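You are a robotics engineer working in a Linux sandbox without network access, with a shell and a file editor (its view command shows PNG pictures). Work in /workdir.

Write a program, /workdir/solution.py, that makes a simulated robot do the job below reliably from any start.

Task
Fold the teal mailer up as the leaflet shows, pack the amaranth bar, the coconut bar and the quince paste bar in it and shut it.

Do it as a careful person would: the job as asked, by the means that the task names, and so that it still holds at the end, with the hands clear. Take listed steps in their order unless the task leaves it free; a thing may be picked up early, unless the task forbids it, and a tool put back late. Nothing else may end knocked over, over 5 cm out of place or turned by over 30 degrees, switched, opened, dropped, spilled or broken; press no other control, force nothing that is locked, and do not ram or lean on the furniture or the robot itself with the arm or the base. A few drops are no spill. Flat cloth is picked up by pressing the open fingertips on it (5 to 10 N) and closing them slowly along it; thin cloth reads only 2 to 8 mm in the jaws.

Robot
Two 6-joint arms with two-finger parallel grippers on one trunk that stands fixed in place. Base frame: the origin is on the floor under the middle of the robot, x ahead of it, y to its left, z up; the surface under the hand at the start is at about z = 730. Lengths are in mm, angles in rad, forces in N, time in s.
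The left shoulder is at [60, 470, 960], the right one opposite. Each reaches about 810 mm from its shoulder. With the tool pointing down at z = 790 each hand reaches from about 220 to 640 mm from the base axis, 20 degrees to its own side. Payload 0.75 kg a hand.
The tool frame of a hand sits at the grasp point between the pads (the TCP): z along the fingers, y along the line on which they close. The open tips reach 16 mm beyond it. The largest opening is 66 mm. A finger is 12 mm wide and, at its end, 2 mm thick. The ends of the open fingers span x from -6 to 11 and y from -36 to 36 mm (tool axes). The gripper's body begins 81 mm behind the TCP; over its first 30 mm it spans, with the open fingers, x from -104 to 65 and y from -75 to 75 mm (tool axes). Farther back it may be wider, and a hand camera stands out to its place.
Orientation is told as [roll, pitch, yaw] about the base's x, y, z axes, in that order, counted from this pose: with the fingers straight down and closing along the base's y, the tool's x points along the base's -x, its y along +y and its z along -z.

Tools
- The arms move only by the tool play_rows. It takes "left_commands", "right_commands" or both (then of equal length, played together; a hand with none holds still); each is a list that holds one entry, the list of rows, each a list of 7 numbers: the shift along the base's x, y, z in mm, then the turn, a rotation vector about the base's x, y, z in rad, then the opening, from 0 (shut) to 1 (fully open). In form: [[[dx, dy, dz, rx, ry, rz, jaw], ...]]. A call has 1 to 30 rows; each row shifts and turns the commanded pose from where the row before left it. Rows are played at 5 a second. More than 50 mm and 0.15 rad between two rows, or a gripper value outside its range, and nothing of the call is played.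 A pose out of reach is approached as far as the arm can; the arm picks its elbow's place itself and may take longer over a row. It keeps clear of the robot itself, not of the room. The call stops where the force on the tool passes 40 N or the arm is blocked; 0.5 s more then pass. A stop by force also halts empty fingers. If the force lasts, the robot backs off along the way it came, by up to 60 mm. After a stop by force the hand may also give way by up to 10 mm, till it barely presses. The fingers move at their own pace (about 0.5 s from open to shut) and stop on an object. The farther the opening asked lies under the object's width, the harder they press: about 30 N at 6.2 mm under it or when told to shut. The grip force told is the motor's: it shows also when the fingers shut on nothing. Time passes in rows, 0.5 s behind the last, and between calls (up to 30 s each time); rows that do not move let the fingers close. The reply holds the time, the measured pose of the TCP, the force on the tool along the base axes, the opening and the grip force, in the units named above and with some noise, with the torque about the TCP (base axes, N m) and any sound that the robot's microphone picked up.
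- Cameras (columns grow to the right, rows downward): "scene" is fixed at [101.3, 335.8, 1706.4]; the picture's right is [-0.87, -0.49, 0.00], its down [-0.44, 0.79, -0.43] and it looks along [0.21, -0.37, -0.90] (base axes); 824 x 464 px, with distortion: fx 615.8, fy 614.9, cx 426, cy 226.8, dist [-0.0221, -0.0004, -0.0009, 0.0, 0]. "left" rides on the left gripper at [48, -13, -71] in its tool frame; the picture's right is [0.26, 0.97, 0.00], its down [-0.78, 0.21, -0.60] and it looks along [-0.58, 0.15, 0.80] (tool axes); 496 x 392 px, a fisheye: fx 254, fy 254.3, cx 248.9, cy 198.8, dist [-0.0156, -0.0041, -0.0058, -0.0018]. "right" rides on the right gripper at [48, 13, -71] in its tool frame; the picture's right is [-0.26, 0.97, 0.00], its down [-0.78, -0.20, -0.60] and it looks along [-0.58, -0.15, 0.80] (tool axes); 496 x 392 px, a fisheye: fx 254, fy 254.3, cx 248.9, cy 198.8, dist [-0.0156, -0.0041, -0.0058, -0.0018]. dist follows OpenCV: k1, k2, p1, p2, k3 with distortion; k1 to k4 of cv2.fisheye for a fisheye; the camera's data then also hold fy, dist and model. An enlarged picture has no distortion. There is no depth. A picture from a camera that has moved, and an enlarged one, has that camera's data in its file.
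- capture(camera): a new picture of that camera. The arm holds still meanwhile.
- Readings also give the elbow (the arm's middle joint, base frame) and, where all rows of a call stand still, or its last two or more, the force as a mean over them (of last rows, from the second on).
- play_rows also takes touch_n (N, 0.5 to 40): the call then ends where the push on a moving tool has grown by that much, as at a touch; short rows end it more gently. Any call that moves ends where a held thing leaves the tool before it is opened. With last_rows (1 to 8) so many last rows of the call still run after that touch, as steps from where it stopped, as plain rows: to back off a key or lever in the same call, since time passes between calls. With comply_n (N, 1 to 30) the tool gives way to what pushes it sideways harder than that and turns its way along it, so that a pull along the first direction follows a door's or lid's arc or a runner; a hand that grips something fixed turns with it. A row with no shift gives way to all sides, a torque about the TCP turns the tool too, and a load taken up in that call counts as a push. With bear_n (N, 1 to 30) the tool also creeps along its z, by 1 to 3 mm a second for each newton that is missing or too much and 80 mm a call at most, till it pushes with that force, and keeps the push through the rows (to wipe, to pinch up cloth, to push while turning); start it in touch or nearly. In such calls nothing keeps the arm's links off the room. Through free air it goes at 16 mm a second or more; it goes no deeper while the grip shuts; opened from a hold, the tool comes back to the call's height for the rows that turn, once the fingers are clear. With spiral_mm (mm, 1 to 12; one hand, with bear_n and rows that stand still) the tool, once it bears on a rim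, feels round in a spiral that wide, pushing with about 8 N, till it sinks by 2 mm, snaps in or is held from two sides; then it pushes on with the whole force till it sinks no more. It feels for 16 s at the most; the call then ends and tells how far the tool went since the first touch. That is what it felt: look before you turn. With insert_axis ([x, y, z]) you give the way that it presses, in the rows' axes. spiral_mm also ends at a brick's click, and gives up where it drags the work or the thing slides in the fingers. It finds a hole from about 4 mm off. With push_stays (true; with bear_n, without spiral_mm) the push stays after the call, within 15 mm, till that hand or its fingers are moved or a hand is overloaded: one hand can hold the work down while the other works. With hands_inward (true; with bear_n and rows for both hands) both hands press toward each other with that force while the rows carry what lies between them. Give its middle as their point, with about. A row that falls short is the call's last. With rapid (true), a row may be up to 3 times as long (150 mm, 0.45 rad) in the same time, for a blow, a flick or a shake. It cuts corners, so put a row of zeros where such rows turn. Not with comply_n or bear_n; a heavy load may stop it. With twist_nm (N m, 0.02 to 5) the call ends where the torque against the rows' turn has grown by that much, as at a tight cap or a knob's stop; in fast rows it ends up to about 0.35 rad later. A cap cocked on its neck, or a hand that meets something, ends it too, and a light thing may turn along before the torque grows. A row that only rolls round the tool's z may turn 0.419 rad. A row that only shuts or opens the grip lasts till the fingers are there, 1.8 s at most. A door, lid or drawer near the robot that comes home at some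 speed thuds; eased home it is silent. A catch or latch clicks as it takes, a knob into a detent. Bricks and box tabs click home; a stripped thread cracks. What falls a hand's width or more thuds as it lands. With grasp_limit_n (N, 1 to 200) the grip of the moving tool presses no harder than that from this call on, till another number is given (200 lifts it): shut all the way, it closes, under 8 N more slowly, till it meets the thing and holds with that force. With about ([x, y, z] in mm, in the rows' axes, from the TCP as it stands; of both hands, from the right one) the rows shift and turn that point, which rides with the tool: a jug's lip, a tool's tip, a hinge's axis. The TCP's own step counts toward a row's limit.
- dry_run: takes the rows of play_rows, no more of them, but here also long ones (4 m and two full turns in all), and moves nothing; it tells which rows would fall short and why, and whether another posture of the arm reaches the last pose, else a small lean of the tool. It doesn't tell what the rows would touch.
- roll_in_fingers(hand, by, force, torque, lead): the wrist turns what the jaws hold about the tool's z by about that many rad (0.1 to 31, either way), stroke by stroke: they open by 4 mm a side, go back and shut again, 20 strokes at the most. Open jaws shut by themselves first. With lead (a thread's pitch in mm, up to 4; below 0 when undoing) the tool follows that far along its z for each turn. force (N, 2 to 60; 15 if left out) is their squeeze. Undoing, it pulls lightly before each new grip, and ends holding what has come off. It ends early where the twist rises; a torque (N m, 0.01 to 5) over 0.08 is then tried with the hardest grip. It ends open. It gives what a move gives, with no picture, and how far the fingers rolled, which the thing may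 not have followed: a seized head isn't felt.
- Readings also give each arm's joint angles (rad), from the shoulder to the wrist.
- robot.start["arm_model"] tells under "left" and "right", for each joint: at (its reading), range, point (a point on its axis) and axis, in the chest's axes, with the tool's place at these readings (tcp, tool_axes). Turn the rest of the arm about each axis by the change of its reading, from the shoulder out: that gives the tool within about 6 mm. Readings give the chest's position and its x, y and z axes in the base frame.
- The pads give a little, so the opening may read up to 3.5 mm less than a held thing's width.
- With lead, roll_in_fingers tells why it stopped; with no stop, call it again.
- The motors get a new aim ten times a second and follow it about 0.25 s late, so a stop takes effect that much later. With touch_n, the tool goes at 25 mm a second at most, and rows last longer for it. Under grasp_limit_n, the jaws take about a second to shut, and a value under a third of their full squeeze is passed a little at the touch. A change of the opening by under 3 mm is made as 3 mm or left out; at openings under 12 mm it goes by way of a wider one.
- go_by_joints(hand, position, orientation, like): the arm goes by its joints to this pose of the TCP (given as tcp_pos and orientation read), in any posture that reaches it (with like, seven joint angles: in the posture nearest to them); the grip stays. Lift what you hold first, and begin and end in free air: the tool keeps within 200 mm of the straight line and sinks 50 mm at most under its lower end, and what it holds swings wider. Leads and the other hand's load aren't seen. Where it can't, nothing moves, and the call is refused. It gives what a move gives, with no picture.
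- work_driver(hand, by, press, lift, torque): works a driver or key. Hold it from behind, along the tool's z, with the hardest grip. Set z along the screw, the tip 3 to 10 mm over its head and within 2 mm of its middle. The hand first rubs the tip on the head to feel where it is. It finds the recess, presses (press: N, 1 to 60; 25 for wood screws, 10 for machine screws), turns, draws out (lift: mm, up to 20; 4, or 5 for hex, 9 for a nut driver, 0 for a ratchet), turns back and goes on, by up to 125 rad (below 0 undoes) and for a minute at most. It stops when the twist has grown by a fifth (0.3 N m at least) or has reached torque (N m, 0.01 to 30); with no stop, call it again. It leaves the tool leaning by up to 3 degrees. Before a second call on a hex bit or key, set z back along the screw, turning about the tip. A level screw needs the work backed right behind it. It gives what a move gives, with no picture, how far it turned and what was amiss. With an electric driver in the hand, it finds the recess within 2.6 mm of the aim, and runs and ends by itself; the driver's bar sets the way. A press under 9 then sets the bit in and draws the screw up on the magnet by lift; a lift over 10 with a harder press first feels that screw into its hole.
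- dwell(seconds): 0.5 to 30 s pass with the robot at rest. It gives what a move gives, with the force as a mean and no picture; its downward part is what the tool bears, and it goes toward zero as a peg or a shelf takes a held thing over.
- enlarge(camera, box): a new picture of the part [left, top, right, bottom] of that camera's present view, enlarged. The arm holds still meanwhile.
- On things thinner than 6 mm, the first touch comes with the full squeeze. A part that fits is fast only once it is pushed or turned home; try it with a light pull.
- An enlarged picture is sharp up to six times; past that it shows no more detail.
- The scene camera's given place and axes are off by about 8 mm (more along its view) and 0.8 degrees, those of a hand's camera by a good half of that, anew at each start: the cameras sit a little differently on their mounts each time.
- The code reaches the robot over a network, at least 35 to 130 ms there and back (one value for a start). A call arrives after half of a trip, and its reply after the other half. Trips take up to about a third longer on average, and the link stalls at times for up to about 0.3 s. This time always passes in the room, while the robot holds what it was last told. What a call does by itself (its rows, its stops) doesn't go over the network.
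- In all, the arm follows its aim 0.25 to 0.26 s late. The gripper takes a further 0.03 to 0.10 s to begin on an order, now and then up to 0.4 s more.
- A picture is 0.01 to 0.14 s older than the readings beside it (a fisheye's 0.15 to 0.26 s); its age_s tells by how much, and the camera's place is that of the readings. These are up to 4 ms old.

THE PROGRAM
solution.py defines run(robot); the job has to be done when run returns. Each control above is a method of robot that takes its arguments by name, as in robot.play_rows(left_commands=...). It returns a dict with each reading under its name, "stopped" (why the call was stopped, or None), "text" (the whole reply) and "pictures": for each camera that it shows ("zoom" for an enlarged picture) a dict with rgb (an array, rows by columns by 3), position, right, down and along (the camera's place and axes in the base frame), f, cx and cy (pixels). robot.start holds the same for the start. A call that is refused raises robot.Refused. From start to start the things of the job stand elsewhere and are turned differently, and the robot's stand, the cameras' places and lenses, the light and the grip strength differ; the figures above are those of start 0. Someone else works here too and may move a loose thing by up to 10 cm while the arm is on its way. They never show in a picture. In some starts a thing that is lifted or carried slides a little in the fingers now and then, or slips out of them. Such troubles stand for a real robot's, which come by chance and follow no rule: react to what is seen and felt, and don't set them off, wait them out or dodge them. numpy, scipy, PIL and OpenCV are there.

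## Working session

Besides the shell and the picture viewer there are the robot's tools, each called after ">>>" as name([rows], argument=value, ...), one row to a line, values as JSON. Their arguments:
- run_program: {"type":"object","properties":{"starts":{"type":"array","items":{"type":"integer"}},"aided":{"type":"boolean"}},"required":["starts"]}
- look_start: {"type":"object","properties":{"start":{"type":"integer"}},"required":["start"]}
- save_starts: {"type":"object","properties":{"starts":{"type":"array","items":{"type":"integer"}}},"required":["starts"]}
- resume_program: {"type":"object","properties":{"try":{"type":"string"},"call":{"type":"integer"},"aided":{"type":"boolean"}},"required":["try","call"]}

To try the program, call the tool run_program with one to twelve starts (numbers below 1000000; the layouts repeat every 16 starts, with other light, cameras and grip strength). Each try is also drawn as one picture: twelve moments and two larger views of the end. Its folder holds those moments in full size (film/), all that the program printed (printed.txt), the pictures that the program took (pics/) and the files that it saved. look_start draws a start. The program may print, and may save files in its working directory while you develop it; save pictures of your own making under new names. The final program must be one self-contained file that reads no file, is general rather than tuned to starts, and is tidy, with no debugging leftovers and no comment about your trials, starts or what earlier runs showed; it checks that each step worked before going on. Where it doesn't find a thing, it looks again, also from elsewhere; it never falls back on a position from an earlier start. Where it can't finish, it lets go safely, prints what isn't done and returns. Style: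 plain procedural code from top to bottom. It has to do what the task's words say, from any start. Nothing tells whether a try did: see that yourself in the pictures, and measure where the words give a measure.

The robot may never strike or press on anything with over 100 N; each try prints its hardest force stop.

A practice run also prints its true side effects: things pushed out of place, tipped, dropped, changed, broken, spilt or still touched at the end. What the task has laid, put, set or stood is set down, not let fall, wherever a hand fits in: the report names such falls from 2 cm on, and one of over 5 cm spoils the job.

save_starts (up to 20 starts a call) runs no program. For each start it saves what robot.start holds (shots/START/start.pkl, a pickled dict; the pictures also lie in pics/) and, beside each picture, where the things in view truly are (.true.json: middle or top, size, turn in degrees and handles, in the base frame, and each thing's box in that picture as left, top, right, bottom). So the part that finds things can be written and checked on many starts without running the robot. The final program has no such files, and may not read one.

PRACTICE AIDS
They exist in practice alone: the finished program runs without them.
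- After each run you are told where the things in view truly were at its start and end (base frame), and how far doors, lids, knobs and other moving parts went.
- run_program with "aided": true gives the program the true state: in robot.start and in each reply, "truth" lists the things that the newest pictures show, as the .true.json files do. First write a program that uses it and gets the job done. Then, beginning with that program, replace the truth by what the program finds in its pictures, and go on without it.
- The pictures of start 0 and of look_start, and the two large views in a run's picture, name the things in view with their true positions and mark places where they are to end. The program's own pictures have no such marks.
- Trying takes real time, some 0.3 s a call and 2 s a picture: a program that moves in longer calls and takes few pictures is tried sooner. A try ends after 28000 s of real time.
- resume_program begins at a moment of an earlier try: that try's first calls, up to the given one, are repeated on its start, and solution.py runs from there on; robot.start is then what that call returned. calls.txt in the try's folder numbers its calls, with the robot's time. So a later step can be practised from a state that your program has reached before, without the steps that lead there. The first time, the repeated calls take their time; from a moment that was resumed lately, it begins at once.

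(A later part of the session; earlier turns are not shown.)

```bash
cd /workdir; cat src/c_see.py src/e_drag.py
```

```text
# ---------------------------------------------------------------- pictures

def project(picture, points, camera):
    """Pixels of points, for a camera pose (place, axes) given in the points' frame."""
    q = (np.atleast_2d(points) - camera[0]) @ camera[1]
    model, k = picture.get('model'), picture.get('dist')
    if model == 'fisheye':
        off = np.hypot(q[:, 0], q[:, 1]) + 1e-9
        angle = np.arctan2(off, q[:, 2])
        x, y = q[:, :2].T * angle * np.polyval([*k[3::-1], 1], angle ** 2) / off
    else:
        x, y = q[:, :2].T / np.maximum(q[:, 2], 1e-3)
        if model is not None:
            r2 = np.minimum(x * x + y * y, 2)
            gain = 1 + r2 * (k[0] + r2 * (k[1] + r2 * k[4]))
            x, y = (x * gain + 2 * k[2] * x * y + k[3] * (r2 + 2 * x * x),
                    y * gain + k[2] * (r2 + 2 * y * y) + 2 * k[3] * x * y)
    return np.column_stack([picture['f'] * x + picture['cx'], picture.get('fy', picture['f']) * y + picture['cy']])


def told_camera(picture):
    axes = np.column_stack([picture['right'], picture['down'], picture['along']]).astype(float)
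    u, _, v = np.linalg.svd(axes)
    return np.array(picture['position'], float), u @ v


def sample(image, pixels):
    """Values of a one-channel image at pixels of any shape; nan outside it."""
    flat = pixels.reshape(-1, pixels.shape[-2], 2).astype(np.float32)
    values = cv2.remap(image, flat[..., 0], flat[..., 1], cv2.INTER_LINEAR, borderValue=float('nan'))
    return values.reshape(pixels.shape[:-1])


def arm_parts(hand, tip, turn, joints, width):
    """Clouds of points whose hulls enclose an arm: the fingers, the hand's body, the forearm and the upper arm."""
    def block(xs, ys, zs):
        return np.array([(x, y, z) for x in xs for y in ys for z in zs], float)

    def finger(side, ups):
        return np.vstack([block(np.linspace(-3 - .34 * up, 10 + .21 * up + 5 * (up > 50), 3),
                                side * (width / 2 + np.linspace(-1, min(2.5 + .41 * up, 25), 3)), [TIP[2] + 1 - up])
                          for up in ups])

    parts = [finger(side, ups) for side in (1, -1) for ups in ((0, 25, 50), (56, 70, 90))]
    body = [block((-25, 25), (-80, 80), (-100, -70)), block((-118, 68), (-32, 32), (-140, -68)),
            block((-38, 38), (-38, 38), (-205, -135))]
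    ball = block(*[(-45, 45)] * 3)
    wrist, elbow = tip - turn @ (TIP + 200 * UP), shoulder(hand) + about_z(-SIDE[hand] * joints[0]) @ about_y(joints[1]) @ LINKS[1]
    return ([(part - TIP) @ turn.T + tip for part in parts + body]
            + [np.vstack([ball + wrist, ball + elbow]), np.vstack([ball + elbow, ball + shoulder(hand)])])


def prepare(picture, camera, hiding):
    """Add per pixel the amounts of teal and of warm colour, their shares of the brightness,
    and how far the view is free of the `hiding` clouds."""
    image = cv2.GaussianBlur(picture['rgb'].astype(np.float32), (0, 0), .6)
    grey = (image.min(2) > .8 * image.max(2)) & (image.min(2) > 70) & (image.max(2) < 235)
    cast = np.median(image[grey], 0) if grey.sum() > 2000 else np.ones(3, np.float32)
    r, g, b = picture['channels'] = cv2.split(image * cast.mean() / cast)
    picture['teal'] = .6 * g + .4 * b - r, (np.minimum(g, 1.15 * b) - r) / (g + 25)
    picture['warm'] = r - np.minimum(g, b), 1.5 * (r - np.minimum(g, b)) / (r + 25)
    picture['free'] = free = np.full(r.shape, 9999, np.float32)
    for distance, cloud in sorted(((np.linalg.norm(cloud - camera[0], axis=1).min(), cloud) for cloud in hiding),
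                                  key=lambda pair: -pair[0]):
        cloud = (cloud[:, None] + cloud[None]).reshape(-1, 3) / 2
        ahead = (cloud - camera[0]) @ camera[1][:, 2] > .15 * np.linalg.norm(cloud - camera[0], axis=1)
        if ahead.sum() > 2:
            hull = cv2.convexHull(np.round(project(picture, cloud[ahead], camera)).astype(np.int32))
            cv2.fillConvexPoly(free, hull, float(distance))
    if picture.get('model') == 'fisheye':
        rows, columns = np.indices(r.shape)
        free[np.hypot(columns - picture['cx'], rows - picture['cy']) > .485 * r.shape[1]] = 0
    return picture


def edge_points(angles, chosen=slice(None)):
    """The sample points on the panels' rims, in the mailer's frame, and the rims' directions."""
    turns, shifts = (np.array(part)[EDGE_PANEL[chosen]] for part in zip(*panel_frames(angles).values()))
    return np.einsum('nij,nj->ni', turns, EDGE_POINT[chosen]) + shifts, np.einsum('nij,nj->ni', turns, EDGE_ALONG[chosen])


def first_hits(eye, points, angles):
    """For rays from the eye through points: how far the card is (1 at the point), and whether it is teal there."""
    nearest, teal = np.full(len(points), np.inf), np.zeros(len(points), bool)
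    for panel, (turn, shift) in zip(PANELS.values(), panel_frames(angles).values()):
        source, rays = (eye - shift) @ turn, (points - eye) @ turn + 1e-9
        face = (np.clip(source[2], -HALF_CARD, HALF_CARD) - source[2]) / rays[:, 2]
        face[~inside(panel.outline, source[:2] + face[:, None] * rays[:, :2]) | (face <= 0)] = np.inf
        starts, steps = panel.outline - source[:2], np.roll(panel.outline, -1, 0) - panel.outline
        skew = rays[:, :1] * steps[:, 1] - rays[:, 1:2] * steps[:, 0]
        rim = (starts[:, 0] * steps[:, 1] - starts[:, 1] * steps[:, 0]) / skew
        share = (starts[:, 0] * rays[:, 1:2] - starts[:, 1] * rays[:, :1]) / skew
        rim[(np.abs(share - .5) > .5) | (np.abs(source[2] + rim * rays[:, 2:]) > HALF_CARD) | (rim <= 0)] = np.inf
        reach = np.minimum(face, rim.min(1))
        teal = np.where(reach < nearest, (face == reach) | panel.creased[rim.argmin(1)], teal)
        nearest = np.minimum(nearest, reach)
    return nearest, teal


def edge_pixels(picture, camera, angles):
    """For the rim points where teal is seen to end: their numbers, pixels, outward directions and pixels per mm."""
    points, along = edge_points(angles)
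    pixels, distance = project(picture, points, camera), np.linalg.norm(points - camera[0], axis=1)
    chosen = np.flatnonzero((sample(picture['free'], pixels[None])[0] > distance) & ((points - camera[0]) @ camera[1][:, 2] > 10))
    points, along, pixels, distance = points[chosen], along[chosen], pixels[chosen], distance[chosen]
    aside = np.cross((points - camera[0]) / distance[:, None], along)
    lengthwise = np.linalg.norm(aside, axis=1)
    aside /= lengthwise[:, None] + 1e-9
    reach, teal = (part.reshape(4, -1) for part in first_hits(
        camera[0], np.vstack([points + way * aside for way in (-1.8, -.4, .4, 1.8)]), angles))
    usable = ((teal[0] == teal[1]) & (teal[1] != teal[2]) & (teal[2] == teal[3]) & (lengthwise > .3)
              & (np.abs(reach[1:3] - 1).min(0) * distance < 6))
    tangent = project(picture, points + along, camera) - pixels
    across = np.column_stack([tangent[:, 1], -tangent[:, 0]]) / (np.linalg.norm(tangent, axis=1)[:, None] + 1e-9)
    across *= np.sign(((project(picture, points + aside, camera) - pixels) * across).sum(1) * (teal[1] - .5))[:, None]
    return chosen[usable], pixels[usable], across[usable], picture['f'] / distance[usable]


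def find_edges(colour, pixels, outward, reach):
    """From each pixel, the way along `outward` to where a colour ends; nan if not within `reach` pixels."""
    steps = np.arange(-np.ceil(reach.max()) - 3, np.ceil(reach.max()) + 3.1, .5)
    probes = pixels[:, None] + outward[:, None] * steps[None, :, None]
    amount, share = (sample(image, probes) for image in colour)
    middle = steps[5:-5]
    fall = np.nan_to_num(amount[:, 3:-7] - amount[:, 7:-3]) / (np.nan_to_num(amount[:, :-10]).clip(0) + 20)
    good = (share[:, :-10] > .2) & (np.minimum(share[:, 10:], share[:, 8:-2]) < .6 * share[:, :-10])
    score = np.where(good & (np.abs(middle) < reach[:, None] + .5), fall * np.exp(-.35 * (middle / reach[:, None]) ** 2), 0)
    best, rows = np.clip(score.argmax(1), 1, len(middle) - 2), np.arange(len(pixels))
    before, peak, after = fall[rows, best - 1], fall[rows, best], fall[rows, best + 1]
    fine = np.clip(.5 * (before - after) / np.minimum(before - 2 * peak + after, -1e-6), -1, 1)
    return np.where(score.max(1) > .12, middle[best] + .5 * fine, np.nan)


def support(picture, camera, angles, missing):
    """How well the picture shows the outline that these crease angles give; a point not found counts as `missing`."""
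    chosen, pixels, outward, scale = edge_pixels(picture, camera, angles)
    if not len(chosen):
        return 0
    ways = find_edges(picture['teal'], pixels, outward, np.clip(3 * scale, 2.5, 45))
    return np.nan_to_num(1 / (1 + (ways / scale / 2) ** 2), nan=missing).sum()


def fit_outline(picture, camera, angles, spread, loose=None, reaches=(12, 8, 5, 3, 2, 1.5), pivot=(0, 0, 0)):
    """Refine a camera's pose in the mailer's frame, and the crease angles named in `loose`.

    `spread` tells how far the pose may be off (shifts in mm, turns about `pivot` in rad) and
    `loose` the same for angles. Gives the pose, the angles, the number of outline points that
    fit, and their share of those that should be seen."""
    names, pivot = list(loose or {}), np.asarray(pivot, float)
    spread = np.array([*spread, *[loose[name] for name in names]], float)
    nudges = np.diag([.02] * 3 + [1e-4] * 3 + [.02] * len(names))

    def state(x):
        turn = turn_by(x[3:6])
        return ((pivot + turn @ (camera[0] - pivot) + x[:3], turn @ camera[1]),
                {**angles, **{name: angles.get(name, 0) + change for name, change in zip(names, x[6:])}})

    def misses(x):
        pose, folded = state(x)
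        return ((project(picture, edge_points(folded, chosen)[0], pose) - targets) * outward).sum(1) / noise

    x, fitting, expected = np.zeros(len(spread)), 0, 1
    for reach in reaches:
        chosen, pixels, outward, scale = edge_pixels(picture, *state(x))
        if len(chosen) < 8:
            break
        ways, expected = find_edges(picture['teal'], pixels, outward, np.clip(reach * scale, 2.5, 45)), len(chosen)
        targets = pixels + outward * np.nan_to_num(ways)[:, None]
        found = ~np.isnan(ways) & (sample(picture['free'], (targets + 2 * outward)[None])[0] > picture['f'] / scale)
        chosen, targets, outward, noise = chosen[found], targets[found], outward[found], np.hypot(.6, .5 * scale[found])
        if len(chosen) < 8:
            break
        for _ in range(3):
            miss = misses(x)
            slopes = np.column_stack([(misses(x + nudge) - miss) / nudge.sum() for nudge in nudges])
            weight = .3 / (1 + (miss / max(reach / 2.5, .8)) ** 2)
            information = (slopes.T * weight) @ slopes + np.diag(spread ** -2)
            x = x - np.linalg.solve(information, (slopes.T * weight) @ miss + x / spread ** 2)
        fitting = int((np.abs(misses(x)) < 1.2).sum())
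    return *state(x), fitting, fitting / expected


# The fingers as the hand's camera sees them: outline points in the tool frame and their directions.

def finger_outline(width):
    points, directions = [], []
    for side in (1, -1):
        face = width / 2 - .08
        for a in np.linspace(2, 36, 18):
            points.append([8.5 + .209 * a, side * (face + .99 + .408 * a), TIP[2] - a])
            directions.append([.209, side * .408, -1])
        for a in np.linspace(.15, .85, 7):
            points.append([8.5 - 10.05 * a, side * face, TIP[2]])
            directions.append([1, 0, 0])
        for a in np.linspace(2, 44, 18):
            points.append([-1.55 - .339 * a, side * (face + .088 * a), TIP[2] - a])
            directions.append([.339, -side * .088, 1])
    return np.array(points), np.array(directions)


def measure_mount(hand, picture):
    """Where the hand's camera really sits in the tool frame, from the open fingers in its picture."""
    place, turn = read_pose(hand)
    told = told_camera(picture)
    nominal = ((told[0] - place) @ turn, turn.T @ told[1])
    points, directions = finger_outline(world.reply[hand + '_width'])

    def mount(x):
        return nominal[0] + x[:3], turn_by(x[3:]) @ nominal[1]

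    def outline(x):
        pixels = project(picture, points, mount(x))
        tangent = project(picture, points + .1 * directions, mount(x)) - pixels
        across = np.column_stack([tangent[:, 1], -tangent[:, 0]]) / np.linalg.norm(tangent, axis=1)[:, None]
        middles = np.repeat(pixels.reshape(2, -1, 2).mean(1), len(points) // 2, 0)
        return pixels, across * np.sign(((pixels - middles) * across).sum(1))[:, None]

    def contrast(x):
        pixels, out = outline(x)
        return np.nansum(np.clip(sample(shade, pixels + 3 * out) - sample(shade, pixels - 3 * out), -.5, .5))

    bright = cv2.GaussianBlur(picture['rgb'].astype(np.float32), (0, 0), .6).max(2)
    shade, sideways = np.log(bright + 30), np.arange(-10, 10.1, 1.25)
    x = max((np.r_[nominal[1] @ [a, b, c], 0, 0, 0] for a in sideways for b in sideways for c in (-9, -4.5, 0, 4.5, 9)),
            key=contrast)
    for reach in (7, 4, 2, 2):
        pixels, out = outline(x)
        steps = np.arange(-reach - 1, reach + 1.1, .25)
        values = sample(bright, pixels[:, None] + out[:, None] * steps[None, :, None])
        rise = np.nan_to_num(values[:, 4:] - values[:, :-4])
        targets, clear = pixels + out * steps[2:-2][rise.argmax(1), None], rise.max(1) > 8
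        x = least_squares(lambda x: np.r_[((project(picture, points, mount(x)) - targets) * out).sum(1) * clear,
                                          x / [8, 8, 8, .008, .008, .008]],
                          x, loss='cauchy', f_scale=max(.7, reach / 5), x_scale=[1, 1, 1, .005, .005, .005]).x
    return mount(x)


# ---------------------------------------------------------------- moving the mailer on the table

FACING = -np.pi / 2                             # the lid points away from the robot
PLATFORM = 262.                                 # nearer than this the hands meet the robot's platform
# Where the mailer has to lie for the hands to reach it: x, y and yaw.
TUCK_PLACE = np.array([287, -60, FACING])
FRONT_PLACE = np.array([386, -58, FACING])
EAR_PLACE = np.array([368, -52, FACING])
SIDE_PLACES = {LEFT: np.array([372, -64, FACING + .04]), RIGHT: np.array([376, 42, FACING - .05])}
LID_PLACE = np.array([376, 38, FACING])
PACK_PLACE = np.array([375, -42, FACING])
SIDE_SPOTS = [(-178, 30), (178, 30), (-113, 30), (113, 30)]
FLAT_SPOTS = [(-178, 0), (178, 0), (-113, 0), (113, 0), (-100, 80), (100, 80), (0, 236), (0, 160), (-50, -82), (50, -82), (0, 0)]


def in_easy_reach(hand, tip, turn, wrist_bend=0):
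    try:
        joints = joints_for(hand, tip, turn)
    except Amiss:
        return False
    return joints[1] < SHOULDER_STOP - .05 and joints[4] > wrist_bend


def is_clear(parts, tip, turn, obstacles):
    """Whether these parts of a hand at this pose hold none of the obstacles' points."""
    near = (obstacles - tip) @ turn + TIP
    return not any(((near > low) & (near < high)).all(1).any() for low, high in parts)


def pressing_turn(hand, tips):
    """An outward lean at which the hand reaches all these places with a bent wrist and passes the bars, or None."""
    for lean in (18, 12, 6, 24, 30, 36):
        turn = leaning(lean, 100 * SIDE[hand], 180 - 40 * SIDE[hand])
        if (all(tip[0] > PLATFORM + 15 and in_easy_reach(hand, tip, turn, .36) for tip in tips[[0, len(tips) // 2, -1]])
                and all(is_clear(HAND_BODY, tip, turn, world.bar_points) for tip in tips)):
            return turn
    return None


def drag_plan(centre, angle, spots):
    """For each hand a spot to press, its way and the hand's turn, to slide the mailer to a new place."""
    parts = np.linspace(0, 1, int(max(np.linalg.norm(centre - box.centre) / 9, abs(angle) / .05)) + 2)
    ways = [np.array([box.centre + (centre - box.centre) * part + about_z(angle * part) @ box.turn @ [*spot, 0]
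                      for part in parts]) for spot in spots]
    usable = {hand: [(way, turn) for way in ways for turn in [pressing_turn(hand, way)] if turn is not None]
              for hand in SIDE}
    pairs = [(np.linalg.norm(a[0][0] - b[0][0]), {LEFT: a, RIGHT: b}) for a in usable[LEFT] for b in usable[RIGHT]
             if (a[0] - b[0])[:, 1].min() > 110 and np.linalg.norm(a[0][0] - b[0][0]) > 175]
    return max(pairs, key=lambda pair: pair[0])[1] if pairs else None


def drag(plan):
    """Press the fingertips on their spots and lead them along their ways."""
    travel_both({hand: (way[0] + 45 * UP, turn, 0) for hand, (way, turn) in plan.items()})
    play({hand: rows_to(hand, way[0] + 3 * UP, step=12) + rows_to(hand, push=-4 * UP) for hand, (way, _) in plan.items()})
    rows = {}
    for hand, (way, _) in plan.items():
        arms[hand].offset = arms[hand].offset + (way[0][2] - tip_pose(hand)[0][2]) * UP
        steps = np.diff(way, axis=0)
        pulls = 6 * steps / (np.linalg.norm(steps, axis=1)[:, None] + 2 / len(steps))
        rows[hand] = rows_to(hand, way[0], push=-12 * UP, step=40) + [
            row for tip, pull in zip(way[1:], pulls) for row in rows_to(hand, tip, push=pull - 12 * UP, step=40)]
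    play(rows)
    for hand, (way, _) in plan.items(): note('   drag', hand[0], 'way', np.round(way[-1] - way[0])[:2], 'lag', np.round(tip_pose(hand)[0] - way[-1]), 'F', np.round(world.reply[hand + '_ft_force']), 'spot', np.round(in_box(way[0])[:2]))  #D
    play({hand: rows_to(hand, push=np.zeros(3)) + rows_to(hand, way[-1] + 60 * UP, step=20) for hand, (way, _) in plan.items()})
    for hand in SIDE:
        arms[hand].offset = np.zeros(3)


def off_place(place):
    """The shift and the turn that bring the mailer to this place."""
    return np.append(place[:2] - box.centre[:2], 0), (place[2] - heading(box.turn) + np.pi) % (2 * np.pi) - np.pi


def lies_at(place, near, square):
    shift, angle = off_place(place)
    return np.linalg.norm(shift) < near and abs(angle) < np.radians(square)


def slide_to(place, spots):
    """Unless it lies there, slide the mailer to this place with a fingertip of each hand on it."""
    if lies_at(place, 12, 4):
        return
    for _ in range(8):
        shift, angle = off_place(place)
        for turned, shifted in ((1, 1.06), (.5, .5), (.33, .33), (.2, .5), (.3, 0), (0, .5), (.15, 0)):
            centre = box.centre + shifted * shift - [0, 18 * (abs(angle) > .5), 0]      # turning, it keeps off the bars
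            plan = drag_plan(centre, turned * angle, spots) if abs(turned * angle) < 1 else None
            if plan:
                break
        else:
            raise Amiss('the mailer lies where the hands can not slide it')
        drag(plan)
        box.centre, box.turn = centre, about_z(turned * angle) @ box.turn
        stand_aside()
        find_again(130, 30)
        tell(f'dragged {turned} {shifted}')  #D
        if lies_at(place, 9, 3):
            return
    raise Amiss('the mailer does not slide to the working place')
```

```bash
cd /workdir; cat src/f_fold.py src/g_sides.py
```

```text
# ---------------------------------------------------------------- fingers on panels

def toe(turn, jaw):
    """From between the fingers' ends to the lowest corner of the lower finger."""
    corners = np.array([(x, y * (jaw * OPENING / 2 + .5), 0) for x in (-5, 5) for y in (-1, 1)]) @ turn.T
    weights = np.exp(2 * (corners[:, 2].min() - corners[:, 2]))
    return weights @ corners / weights.sum()


def hold(hand, spot, turn, force):
    """Press the shut fingertips on a flat part of the mailer."""
    travel(hand, at(*own(hand, *spot)) - 95 * turn[:, 2], turn, 0)
    look(hand)
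    point = at(*own(hand, *spot, HALF_CARD))
    place_tip(hand, point - 9 * turn[:, 2], tries=1)
    touch_down(hand, point - toe(turn, 0), force)


def panel_axes(panel, angles):
    """The directions from a panel's crease to its far edge, and out of its inner face."""
    frame = box.turn @ panel_frames({**box.angles, **angles})[panel][0]
    return frame @ np.cross(UP, PANELS[panel].axis), frame[:, 2]


def toe_to_edge(hand, panel, edge, force):
    """Set the lower finger on the table outside an edge and slide it in till it pushes on the edge."""
    arm, out = arms[hand], box.turn @ np.cross(UP, PANELS[panel].axis)
    reach, foot = toe(arm.turn, arm.jaw), np.array([*on_panel(panel, edge)[:2], table_height()])
    place_tip(hand, foot + 8 * out + 8 * UP - reach)
    arm.offset = arm.offset + (foot[2] - reach[2] - touch_down(hand, foot + 8 * out - reach, 2.5)) * UP
    play({hand: rows_to(hand, push=-6 * UP) + rows_to(hand, foot - reach, push=-2.5 * out - 6 * UP, step=4)
          + rows_to(hand, push=-force * out - 6 * UP)})


def prise(hand, creases, panel, edge, top, force):
    """Push on a flat panel's edge and carry it up; once it has slipped off, it stays a little raised."""
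    toe_to_edge(hand, panel, edge, force)
    reach, rows = toe(arms[hand].turn, arms[hand].jaw), []
    for part in np.linspace(0, 1, 7)[1:]:
        angles = {crease: part * top / len(creases) for crease in creases}
        tip, (out, normal) = on_panel(panel, edge, angles) - reach, panel_axes(panel, angles)
        rows += rows_to(hand, tip, push=force * (.2 * part * normal - (1 + .3 * part) * out), step=6)
    play({hand: rows})
    shot(hand, 'prising')  #D
    move(hand, tip + 12 * (out - normal), push=np.zeros(3), step=14)
    shot(hand, 'prised')  #D


def behind(hand, panel, edge, angles, depth):
    """Where the fingertips are when the lower finger reaches `depth` behind a panel's edge."""
    arm, (out, normal) = arms[hand], panel_axes(panel, angles)
    along = out * (arm.turn[:, 2] @ out) + normal * (arm.turn[:, 2] @ normal)
    point = on_panel(panel, edge, angles) + depth * (unit(along) if along @ normal < 0 else -out)
    return np.array([*point[:2], max(point[2], box.centre[2] + 1)]) - toe(arm.turn, arm.jaw)


def beside(hand, panel, edge, depth, gap):
    """The same for the panel as it is, but `gap` farther out."""
    return behind(hand, panel, edge, {}, depth) + gap * box.turn @ np.cross(UP, PANELS[panel].axis)


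def swing(hand, panel, edge, poses, depths, force, step):
    """Lead the lower finger behind a panel's edge through these sets of crease angles."""
    play({hand: [row for angles, depth in zip(poses, np.broadcast_to(depths, len(poses)))
                 for row in rows_to(hand, behind(hand, panel, edge, angles, depth),
                                    push=force * panel_axes(panel, angles)[1], step=step)]})


def touching(panel, point, angles, turn, gap=0, fingers=(-1, 1)):
    """Where a finger's end is, or both shut, when it lies against a panel's outside and ends over this point."""
    edges = np.array([(x, side * y, -up) for up in range(0, 64, 3) for side in fingers
                      for x in (-5 - .339 * up, 5 + .209 * up) for y in (.088 * up, 1 + .408 * up)])
    edges = edges @ turn.T @ box.turn @ panel_frames({**box.angles, **angles})[panel][0] + point
    over = edges[inside(PANELS[panel].outline, edges), 2]
    return on_panel(panel, point - (over.max(initial=0) + HALF_CARD + gap) * UP, angles)


# ---------------------------------------------------------------- the tuck flap, the front and the back

SPRING_BACK = .62                               # how much of a farther bend stays in a crease


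def survey_edge(panel, edge, gap, height, crease, low, high, step):
    """Bring the right hand over a panel's edge, on its outside, and measure a crease from there."""
    place_tip(RIGHT, beside(RIGHT, panel, edge, 0, gap) + height * UP, tries=1, step=20)
    return measure(RIGHT, crease, low, high, step)


def crease_flap(name, edge, turn_at, prising, top, seconds, wanted):
    """With the right hand, prise a flap up and bend it over till it stays at the wanted angle."""
    travel(RIGHT, on_panel(name, prising[0]) + 50 * UP - toe(turn_at(0), 1), turn_at(0), 1)
    angle = measure(RIGHT, name, 0, 100)
    for _ in range(8):
        if angle > wanted - 6:
            return
        if angle < 7:
            prise(RIGHT, [name], name, *prising)
            box.angles[name] = 10
            angle = survey_edge(name, edge, 12, 45, name, 0, 40, 2)
            continue
        arms[RIGHT].turn = turn_at(angle)
        if angle < 12:
            toe_to_edge(RIGHT, name, edge, 4)
        else:
            place_tip(RIGHT, beside(RIGHT, name, edge, 12, 8), tries=1)
        for part in np.array_split(np.linspace(angle + 8, top, 14), 2):
            arms[RIGHT].turn = turn_at(part[0])
            swing(RIGHT, name, edge, [{name: stop} for stop in part], 12, 4, 9)
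        shot(RIGHT, 'bent')  #D
        wait(seconds)
        swing(RIGHT, name, edge - 2 * UP, [{name: stop} for stop in np.linspace(top - 10, wanted - 18, 6)], 10, 0, 14)
        lift(RIGHT, 45)
        box.angles[name] = wanted
        angle = measure(RIGHT, name, 0, 100)
        if angle > wanted / 2:
            top = min(top + (wanted - angle) / SPRING_BACK, 175)
    if angle < wanted - 6:
        raise Amiss(f'the {name} flap does not stay up')


def crease_tuck():
    """Crease the tuck flap to just under square: so it will press on the front wall and hold the lid shut."""
    slide_to(TUCK_PLACE, FLAT_SPOTS)
    hold(LEFT, (-14, 133), tool(LEFT, 34, -20, -120), 16)
    turn, edge = tool(RIGHT, 28, 0, 180, (8, 90)), np.array([42, 262.9, -HALF_CARD])
    crease_flap('tuck', edge, lambda angle: turn, (edge - (19, 0, 0), 44, 9), 138, .5, 74)
    lift(LEFT, 40)


def lift_back():
    """Bend the back wall so far that the lid's end stays off the table."""
    slide_to(TUCK_PLACE, SIDE_SPOTS + [(0, 0)])
    hold(LEFT, (25, -4), tool(LEFT, 25, 0, -150), 14)
    turn, edge = tool(RIGHT, 25, 0, 180, (18, 90)), np.array([30, 211.4, -HALF_CARD])
    travel(RIGHT, on_panel('lid', edge) + box.turn @ [0, 26, 68] - toe(turn, 1), turn, 1)
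    look(RIGHT)
    if box.angles.get('back', 0) < 4:
        prise(RIGHT, ['back'], 'lid', edge, 38, 4)
        box.angles['back'] = 7
    first = survey_edge('lid', edge, 20, 68, 'back', 0, 30, 2)
    move(RIGHT, beside(RIGHT, 'lid', edge, 0, 18), beside(RIGHT, 'lid', edge, 18, 14), step=14)
    angles = np.interp(range(9), [0, 4, 8], [first, first + 20, 70])
    swing(RIGHT, 'lid', edge, [{'back': angle, 'lid': min(10, angle - first)} for angle in angles], 18, 1.5, 14)
    shot(RIGHT, 'bent')  #D
    swing(RIGHT, 'lid', edge, [{'back': angle} for angle in (60, 50, 42)], 18, 0, 25)
    lift(RIGHT, 50)
    box.angles['back'] = 26
    if measure(RIGHT, 'back', 0, 50, 2) < 17:
        raise Amiss('the back wall has not come up')
    lift(LEFT, 70)
    stand_aside()


def raise_front():
    slide_to(FRONT_PLACE, SIDE_SPOTS)
    hold(LEFT, (25, 35), tool(LEFT, 28, 15, -150), 15)
    move(LEFT, push=box.turn @ [0, -6, -15])
    edge = np.array([42, -110.1, -HALF_CARD])

    def turn_at(angle):
        return tool(RIGHT, 8, 0, 0, (14 if angle < 70 else 19, -90))

    crease_flap('front', edge, turn_at, (edge - (64, 0, 0), 42, 17), 138, 30, 85)
    lift(LEFT, 90)


def bend_back(turn, jaw, top, seconds):
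    """Get the right hand behind the lid's end, lead it over till the back wall is at this angle, and let it return."""
    edge, first, lid = np.array([15, 211.4, -HALF_CARD]), box.angles['back'], box.angles.get('lid', 0)
    move(RIGHT, turn=turn, jaw=jaw)
    start = beside(RIGHT, 'lid', edge, 18, 15 - 7 * jaw)
    place_tip(RIGHT, start - 65 * turn[:, 2], tries=1)
    place_tip(RIGHT, start, tries=1)
    angles = np.linspace(first, top, int((top - first) / 8))
    swing(RIGHT, 'lid', edge, [{'back': angle, 'lid': lid + min(10, (angle - first) / 3)} for angle in angles],
          np.interp(angles, [60, 110], [17, 26]), 1.5, 14)
    shot(RIGHT, 'bent')  #D
    for _ in range(2):
        wait(seconds / 2)
    rest = SPRING_BACK * (top - 14)
    swing(RIGHT, 'lid', edge - 2 * UP, [{'back': angle} for angle in np.linspace(top - 3, rest + 3, 6)], 18, 0, 20)
    lift(RIGHT, 60)
    box.angles.update(back=rest, lid=max(lid, (top - 100) / 5))
    return measure(RIGHT, 'back', 20, 110, 3)


def raise_back():
    """Only a single finger gets behind the low lid; higher up, the tuck flap would jam between open fingers."""
    slide_to(EAR_PLACE, SIDE_SPOTS)
    hold(LEFT, (125, -10), tool(LEFT, 40, 0, 0), 14)
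    turn = tool(RIGHT, 41, 0, 0, (8, 90))
    travel(RIGHT, at(110, 60, 190), turn, 1)
    travel(RIGHT, on_panel('lid', (15, 211, 0)) + box.turn @ [0, -25, -10] - 70 * turn[:, 2], turn)
    look(RIGHT)
    if box.angles['back'] < 42:
        bend_back(turn, 1, 92, 6)
    for top in (146, 151, 156):
        if bend_back(tool(RIGHT, 45, 0, 0, (8, 90)), 0, top, 40) > 72:
            stand_aside(RIGHT)
            lift(LEFT, 90)
            return
    raise Amiss('the back wall does not stay up')


# ---------------------------------------------------------------- holding the mailer by its front wall

def stand_by(hand):
    travel(hand, at(*own(hand, 200, -35, 160)), tool(hand, 30, 0, 135))


def let_go_front():
    if world.holder:
        hand, world.holder = world.holder, None
        move(hand, push=np.zeros(3))
        set_jaw(hand, .4)
        draw_back(hand, 110)
        stand_by(hand)


def grip_front(hand):
    """Take the front wall between the fingers, near this hand's end of it."""
    turn, spot = tool(hand, 37, 0, 180, (2, -90)), own(hand, 31, -97.5)
    travel(hand, at(*own(hand, 120, -70, 150)), turn, .5)
    travel(hand, on_panel('front', spot) - 50 * turn[:, 2], turn)
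    look(hand)
    place_tip(hand, on_panel('front', spot), tries=1)
    world.holder = hand
    set_jaw(hand, 0, grasp_limit_n=30)
    if not 1 < world.reply[hand + '_width'] < 5:
        raise Amiss('the fingers have missed the front wall')
    box.centre = box.centre + (on_panel('front', spot) - on_panel('front', spot, {'front': 87})) * [1, 1, 0]
    box.angles['front'] = 87


def hold_front(hand, place):
    """Hold the mailer down by its front wall, and first slide it to this place unless it lies there."""
    if world.holder != hand:
        let_go_front()
        grip_front(hand)
    if not lies_at(place, 12, 4):
        shift, angle = off_place(place)
        grip, turn = tip_pose(hand, arms[hand].joints)[0] - box.centre, about_z(angle)
        move(hand, push=np.zeros(3))
        move(hand, box.centre + shift + turn @ grip, turn=turn @ arms[hand].turn, step=8)
        box.centre, box.turn = box.centre + shift, turn @ box.turn
    if not arms[hand].push.any():
        move(hand, push=-12 * UP)


# ---------------------------------------------------------------- the ears

def fold_ear(hand, end):
    """Push an ear round with the shut fingers, far enough for it to stay square."""
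    name, top = f'{hand} {end} ear', 155
    hold_front(OTHER[hand], EAR_PLACE)
    turn = tool(hand, 45, -27, -54) if end == 'back' else tool(hand, 43, -10, -50)

    def place(angle, gap=0):
        height = 51.5 + np.interp(angle, [30, 110], [12, 34])
        return touching(name, own(hand, 118, height if end == 'back' else -height), {name: angle}, turn, gap)

    travel(hand, place(0, 8) - 70 * turn[:, 2], turn, 0)
    look(hand)
    place_tip(hand, place(0, 8), tries=1)
    move(hand, *map(place, np.linspace(0, top, 8)), step=9)
    shot(hand, 'bent')  #D
    wait(15)
    move(hand, *[place(angle, 3) for angle in (130, 105, 80)], step=12)
    draw_back(hand, 70)
    box.angles[name] = 90
    if end == 'back':
        measure(hand, 'back', 60, 95, 3)
    if measure(hand, name, 0, 90, 6) < 65:
        raise Amiss(f'the {name} does not stay folded')


def straighten_back(hand):
    """Bring the back wall upright again by a push on the lid."""
    hold_front(OTHER[hand], EAR_PLACE)
    turn = tool(hand, 48, 0, 0, (4, 90))

    def against(angle, gap=0):
        return touching('lid', own(hand, 38, 195), {'back': angle}, turn, gap)

    travel(hand, at(*own(hand, 170, 70, 190)), turn, 0)
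    travel(hand, against(60, 6) - 45 * turn[:, 2], turn)
    place_tip(hand, against(60, 6), tries=1)
    move(hand, *map(against, (70, 80, 91)), step=9)
    move(hand, against(78, 3), step=12)
    draw_back(hand, 60)
    box.angles['back'] = 85
    measure(hand, 'back', 60, 100, 3)
    travel(hand, at(*own(hand, 190, 30, 190)), turn)


# ---------------------------------------------------------------- the side walls

# The stages of drawing an inner wall home: the grip, the pull outward and downward, and how long it lasts.
PINCHES = [(14, 0, 22, 1), (14, 8, 27, 1), (20, 10, 27, 1), (20, 10, 27, 20)]


def rolled(hand, outer, roll):
    return {hand + ' outer': outer, hand + ' top': .35 * roll, hand + ' inner': .65 * roll}


def latched(hand):
    return {hand + ' outer': 90, hand + ' top': 81, hand + ' inner': 98}


def raise_side(hand):
    """Prise the side's free edge off the table, get behind it and crease the side wall."""
    hold_front(OTHER[hand], SIDE_PLACES[hand])
    inner, edge = hand + ' inner', own(hand, 205.6, -27, -HALF_CARD)
    for force in (11, 13, 15, 15, None):
        travel(hand, at(*own(hand, 205, -27, 70)), tool(hand, 10, 0, 90), .6)
        measure(hand, inner, 0, 40)
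        if in_box(on_panel(inner, edge))[2] > 7:
            break
        if not force:
            raise Amiss(f'the {hand} side does not lift off the table')
        prise(hand, [hand + ' top', inner], inner, edge, 56, force)
        box.angles[inner] = 12
    arms[hand].turn = tool(hand, 19, 0, 85, (3, -90))
    move(hand, beside(hand, inner, edge, 15, 14) + 25 * UP, beside(hand, inner, edge, 15, 14), step=14)
    poses = [(0, 12), (11, 23), (22, 32), (34, 32), (45, 32), (60, 32), (75, 34), (90, 35), (90, 43)]
    swing(hand, inner, edge, [rolled(hand, *pose) for pose in poses], 15, 1.5, 12)
    shot(hand, 'up')  #D
    wait(3)
    swing(hand, inner, edge - 3 * UP, [rolled(hand, *pose) for pose in ((88, 35), (70, 33), (45, 30))], 12, 0, 16)
    lift(hand, 40)
    box.angles.update(rolled(hand, 50, 30))
    look(hand, [rolled(hand, outer, roll) for outer in range(0, 71, 5) for roll in (5, 20, 35)])
    if box.angles[hand + ' outer'] < 25:
        raise Amiss(f'the {hand} side has not come up')


def leading(hand, outer, roll, gap=0):
    """The pose in which the inner finger's end lies on the side's inner wall, folded so far."""
    turn = tool(hand, 20, 0, 90, (np.interp(outer, [50, 86], [2, 10]), -90))
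    end = touching(hand + ' inner', own(hand, 161, -18), rolled(hand, outer, roll), turn, gap, (SIDE[hand],))
    return end - SIDE[hand] * turn[:, 1] * 14, turn, 28 / OPENING


def astride_wall(hand, x, z, width, lean):
    """The pose with the inner finger's end at this place and the outer finger outside the side wall."""
    turn = tool(hand, lean, 0, 90, (10, -90))
    return at(*own(hand, x, -18, z)) - SIDE[hand] * turn[:, 1] * width / 2, turn, width / OPENING


def wall_stands(hand):
    """Look at a side from over it: whether its wall stands upright."""
    travel(hand, at(*own(hand, 115, -38, 135)), tool(hand, 20, 0, 90, (10, -90)), 28 / OPENING)
    look(hand, [latched(hand)] + [rolled(hand, outer, roll) for outer in range(36, 61, 8) for roll in (20, 60, 90, 120)])
    return box.angles[hand + ' outer'] > 80


def bear_down(hand, pose, push):
    """Move on astride the side wall, pushing with this force (outward, upward)."""
    play({hand: rows_to(hand, *astride_wall(hand, *pose), push=box.turn @ own(hand, push[0], 0, push[1]), step=4)},
         grasp_limit_n=14)
    shot(hand, 'plunge')  #D
    if tip_pose(hand)[0][2] > astride_wall(hand, *pose)[0][2] + 8:
        raise Amiss(f'the {hand} inner wall does not give')


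def lead_over(hand):
    """Stand an open side up with the inner finger and lead it round the wall's top, so close that the upper crease bends first."""
    tip, turn, jaw = leading(hand, 35, 25, 12)
    travel(hand, tip + box.turn @ own(hand, 22, 0, 60), turn, jaw)
    place_tip(hand, tip, tries=1)
    play({hand: [row for pose in ((50, 30), (70, 35), (86, 42)) for row in rows_to(hand, *leading(hand, *pose), step=9)]})
    shot(hand, 'landed')  #D
    for angle, radius, force in ((40, 15, 9), (68, 17, 8), (96, 22, 7)):
        cos, sin = np.cos(np.radians(angle)), np.sin(np.radians(angle))
        bear_down(hand, (83 - radius * sin, 59 + radius * cos, 34, 20), (-force * cos, -force * sin))
    bear_down(hand, (65, 45, 28, 14), (0, -8))


def prop_up(hand):
    """Stand a side that is already rolled over up with the outer finger."""
    turn, name = tool(hand, 40, 0, 90, (10, -90)), hand + ' outer'

    def under(outer, gap=0):
        return on_panel(name, own(hand, 132, -18, -2.5 - gap), {name: outer}) + SIDE[hand] * turn[:, 1] * 28

    first = min(box.angles[name], 50)
    travel(hand, under(first, 8) - 70 * turn[:, 2], turn, 56 / OPENING)
    place_tip(hand, under(first, 8), tries=1)
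    move(hand, *map(under, np.linspace(first, 92, 5)), step=6)
    shot(hand, 'propped')  #D
    bear_down(hand, (61, 57, 27, 20), (-2, -3))
    bear_down(hand, (65, 45, 23, 14), (-2, -6))


def roll_in(hand):
    """Roll a side's inner wall down over the ears and pinch the two walls together till the tab clicks into the floor."""
    clicks = world.clicks
    if box.angles[hand + ' top'] + box.angles[hand + ' inner'] < 75:
        lead_over(hand)
    else:
        prop_up(hand)
    for *pose, force in ((69, 38, 21, 6, 7), (63, 30, 26, 3, 4), (56, 13, 30, 0, 2)):
        bear_down(hand, pose, (0, -force))
    play({hand: rows_to(hand, at(*own(hand, 77, -22, 16)), jaw=.2, push=np.zeros(3), step=2) + rows_to(hand) * 2},
         grasp_limit_n=30)
    shot(hand, 'snapped')  #D
    move(hand, at(*own(hand, 80, -20, 18)), step=3)
    for grip, outward, down, seconds in PINCHES:
        if world.clicks == clicks:
            set_jaw(hand, 0, grasp_limit_n=grip)
            move(hand, push=box.turn @ own(hand, outward, 0, -down))
            wait(seconds)
            shot(hand, 'pinch', [hand + ' top'])  #D
    move(hand, push=np.zeros(3))
    set_jaw(hand, .4)
    box.angles.update(latched(hand) if world.clicks > clicks else rolled(hand, 50, 110))
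    anchor(hand)
    move(hand, at(*own(hand, 80, -32, 75)), at(*own(hand, 110, -40, 120)), step=14)


def roll_side(hand):
    """Roll a side in; if its wall stands but no click was heard, press it home from above."""
    hold_front(OTHER[hand], SIDE_PLACES[hand])
    clicks = world.clicks
    for tries_left in (2, 1, 0):
        if wall_stands(hand):
            break
        if not tries_left:
            raise Amiss(f'the {hand} wall has sprung open')
        roll_in(hand)
    if world.clicks == clicks:
        press_wall(hand, 20)
        shot(hand, 'pressed', [hand + ' top'])  #D
        move(hand, push=np.zeros(3))
        draw_back(hand, 80)
    box.angles.update({**latched(hand), hand + ' front ear': 90, hand + ' back ear': 90, 'front': 88, 'back': 88})
    box.locked.update(name for name in box.angles if name.startswith(hand))
    stand_by(hand)


def lean_lid():
    """Push the lid back a little by the tuck flap's edge: its wing overhangs the way of the side wall."""
    hold_front(RIGHT, SIDE_PLACES[LEFT])
    turn = tool(LEFT, 25, 0, 30)

    def against(lid, gap=0):
        return on_panel('tuck', (-38, 265 + gap, 0), {'lid': lid}) + 14 * turn[:, 2]

    travel(LEFT, at(-150, -35, 160), turn, 0)
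    first = measure(LEFT, 'lid', -20, 20, 2)
    if first > -1:
        place_tip(LEFT, against(first, 14), tries=1)
        move(LEFT, *map(against, np.linspace(first, -25, 4)), step=9)
        shot(LEFT, 'bent')  #D
        move(LEFT, against(0, 10), at(-150, -35, 160), step=14)
        box.angles['lid'] = -4
        if measure(LEFT, 'lid', -20, 20, 2) > 3:
            raise Amiss('the lid does not stay back')


def press_wall(hand, force):
    """Press the shut fingertips on the top of this hand's side wall."""
    turn = tool(hand, 40, 0, -90)
    travel(hand, at(*own(hand, 175, -20, 130)), turn, 0)
    travel(hand, at(*own(hand, 125, 10, 110)), turn)
    look(hand)
    place_tip(hand, at(*own(hand, 81, 10, 68)))
    if touch_down(hand, at(*own(hand, 80, 10, 61)), force) < box.centre[2] + 46:
        raise Amiss(f'the {hand} wall does not bear the fingers')
```

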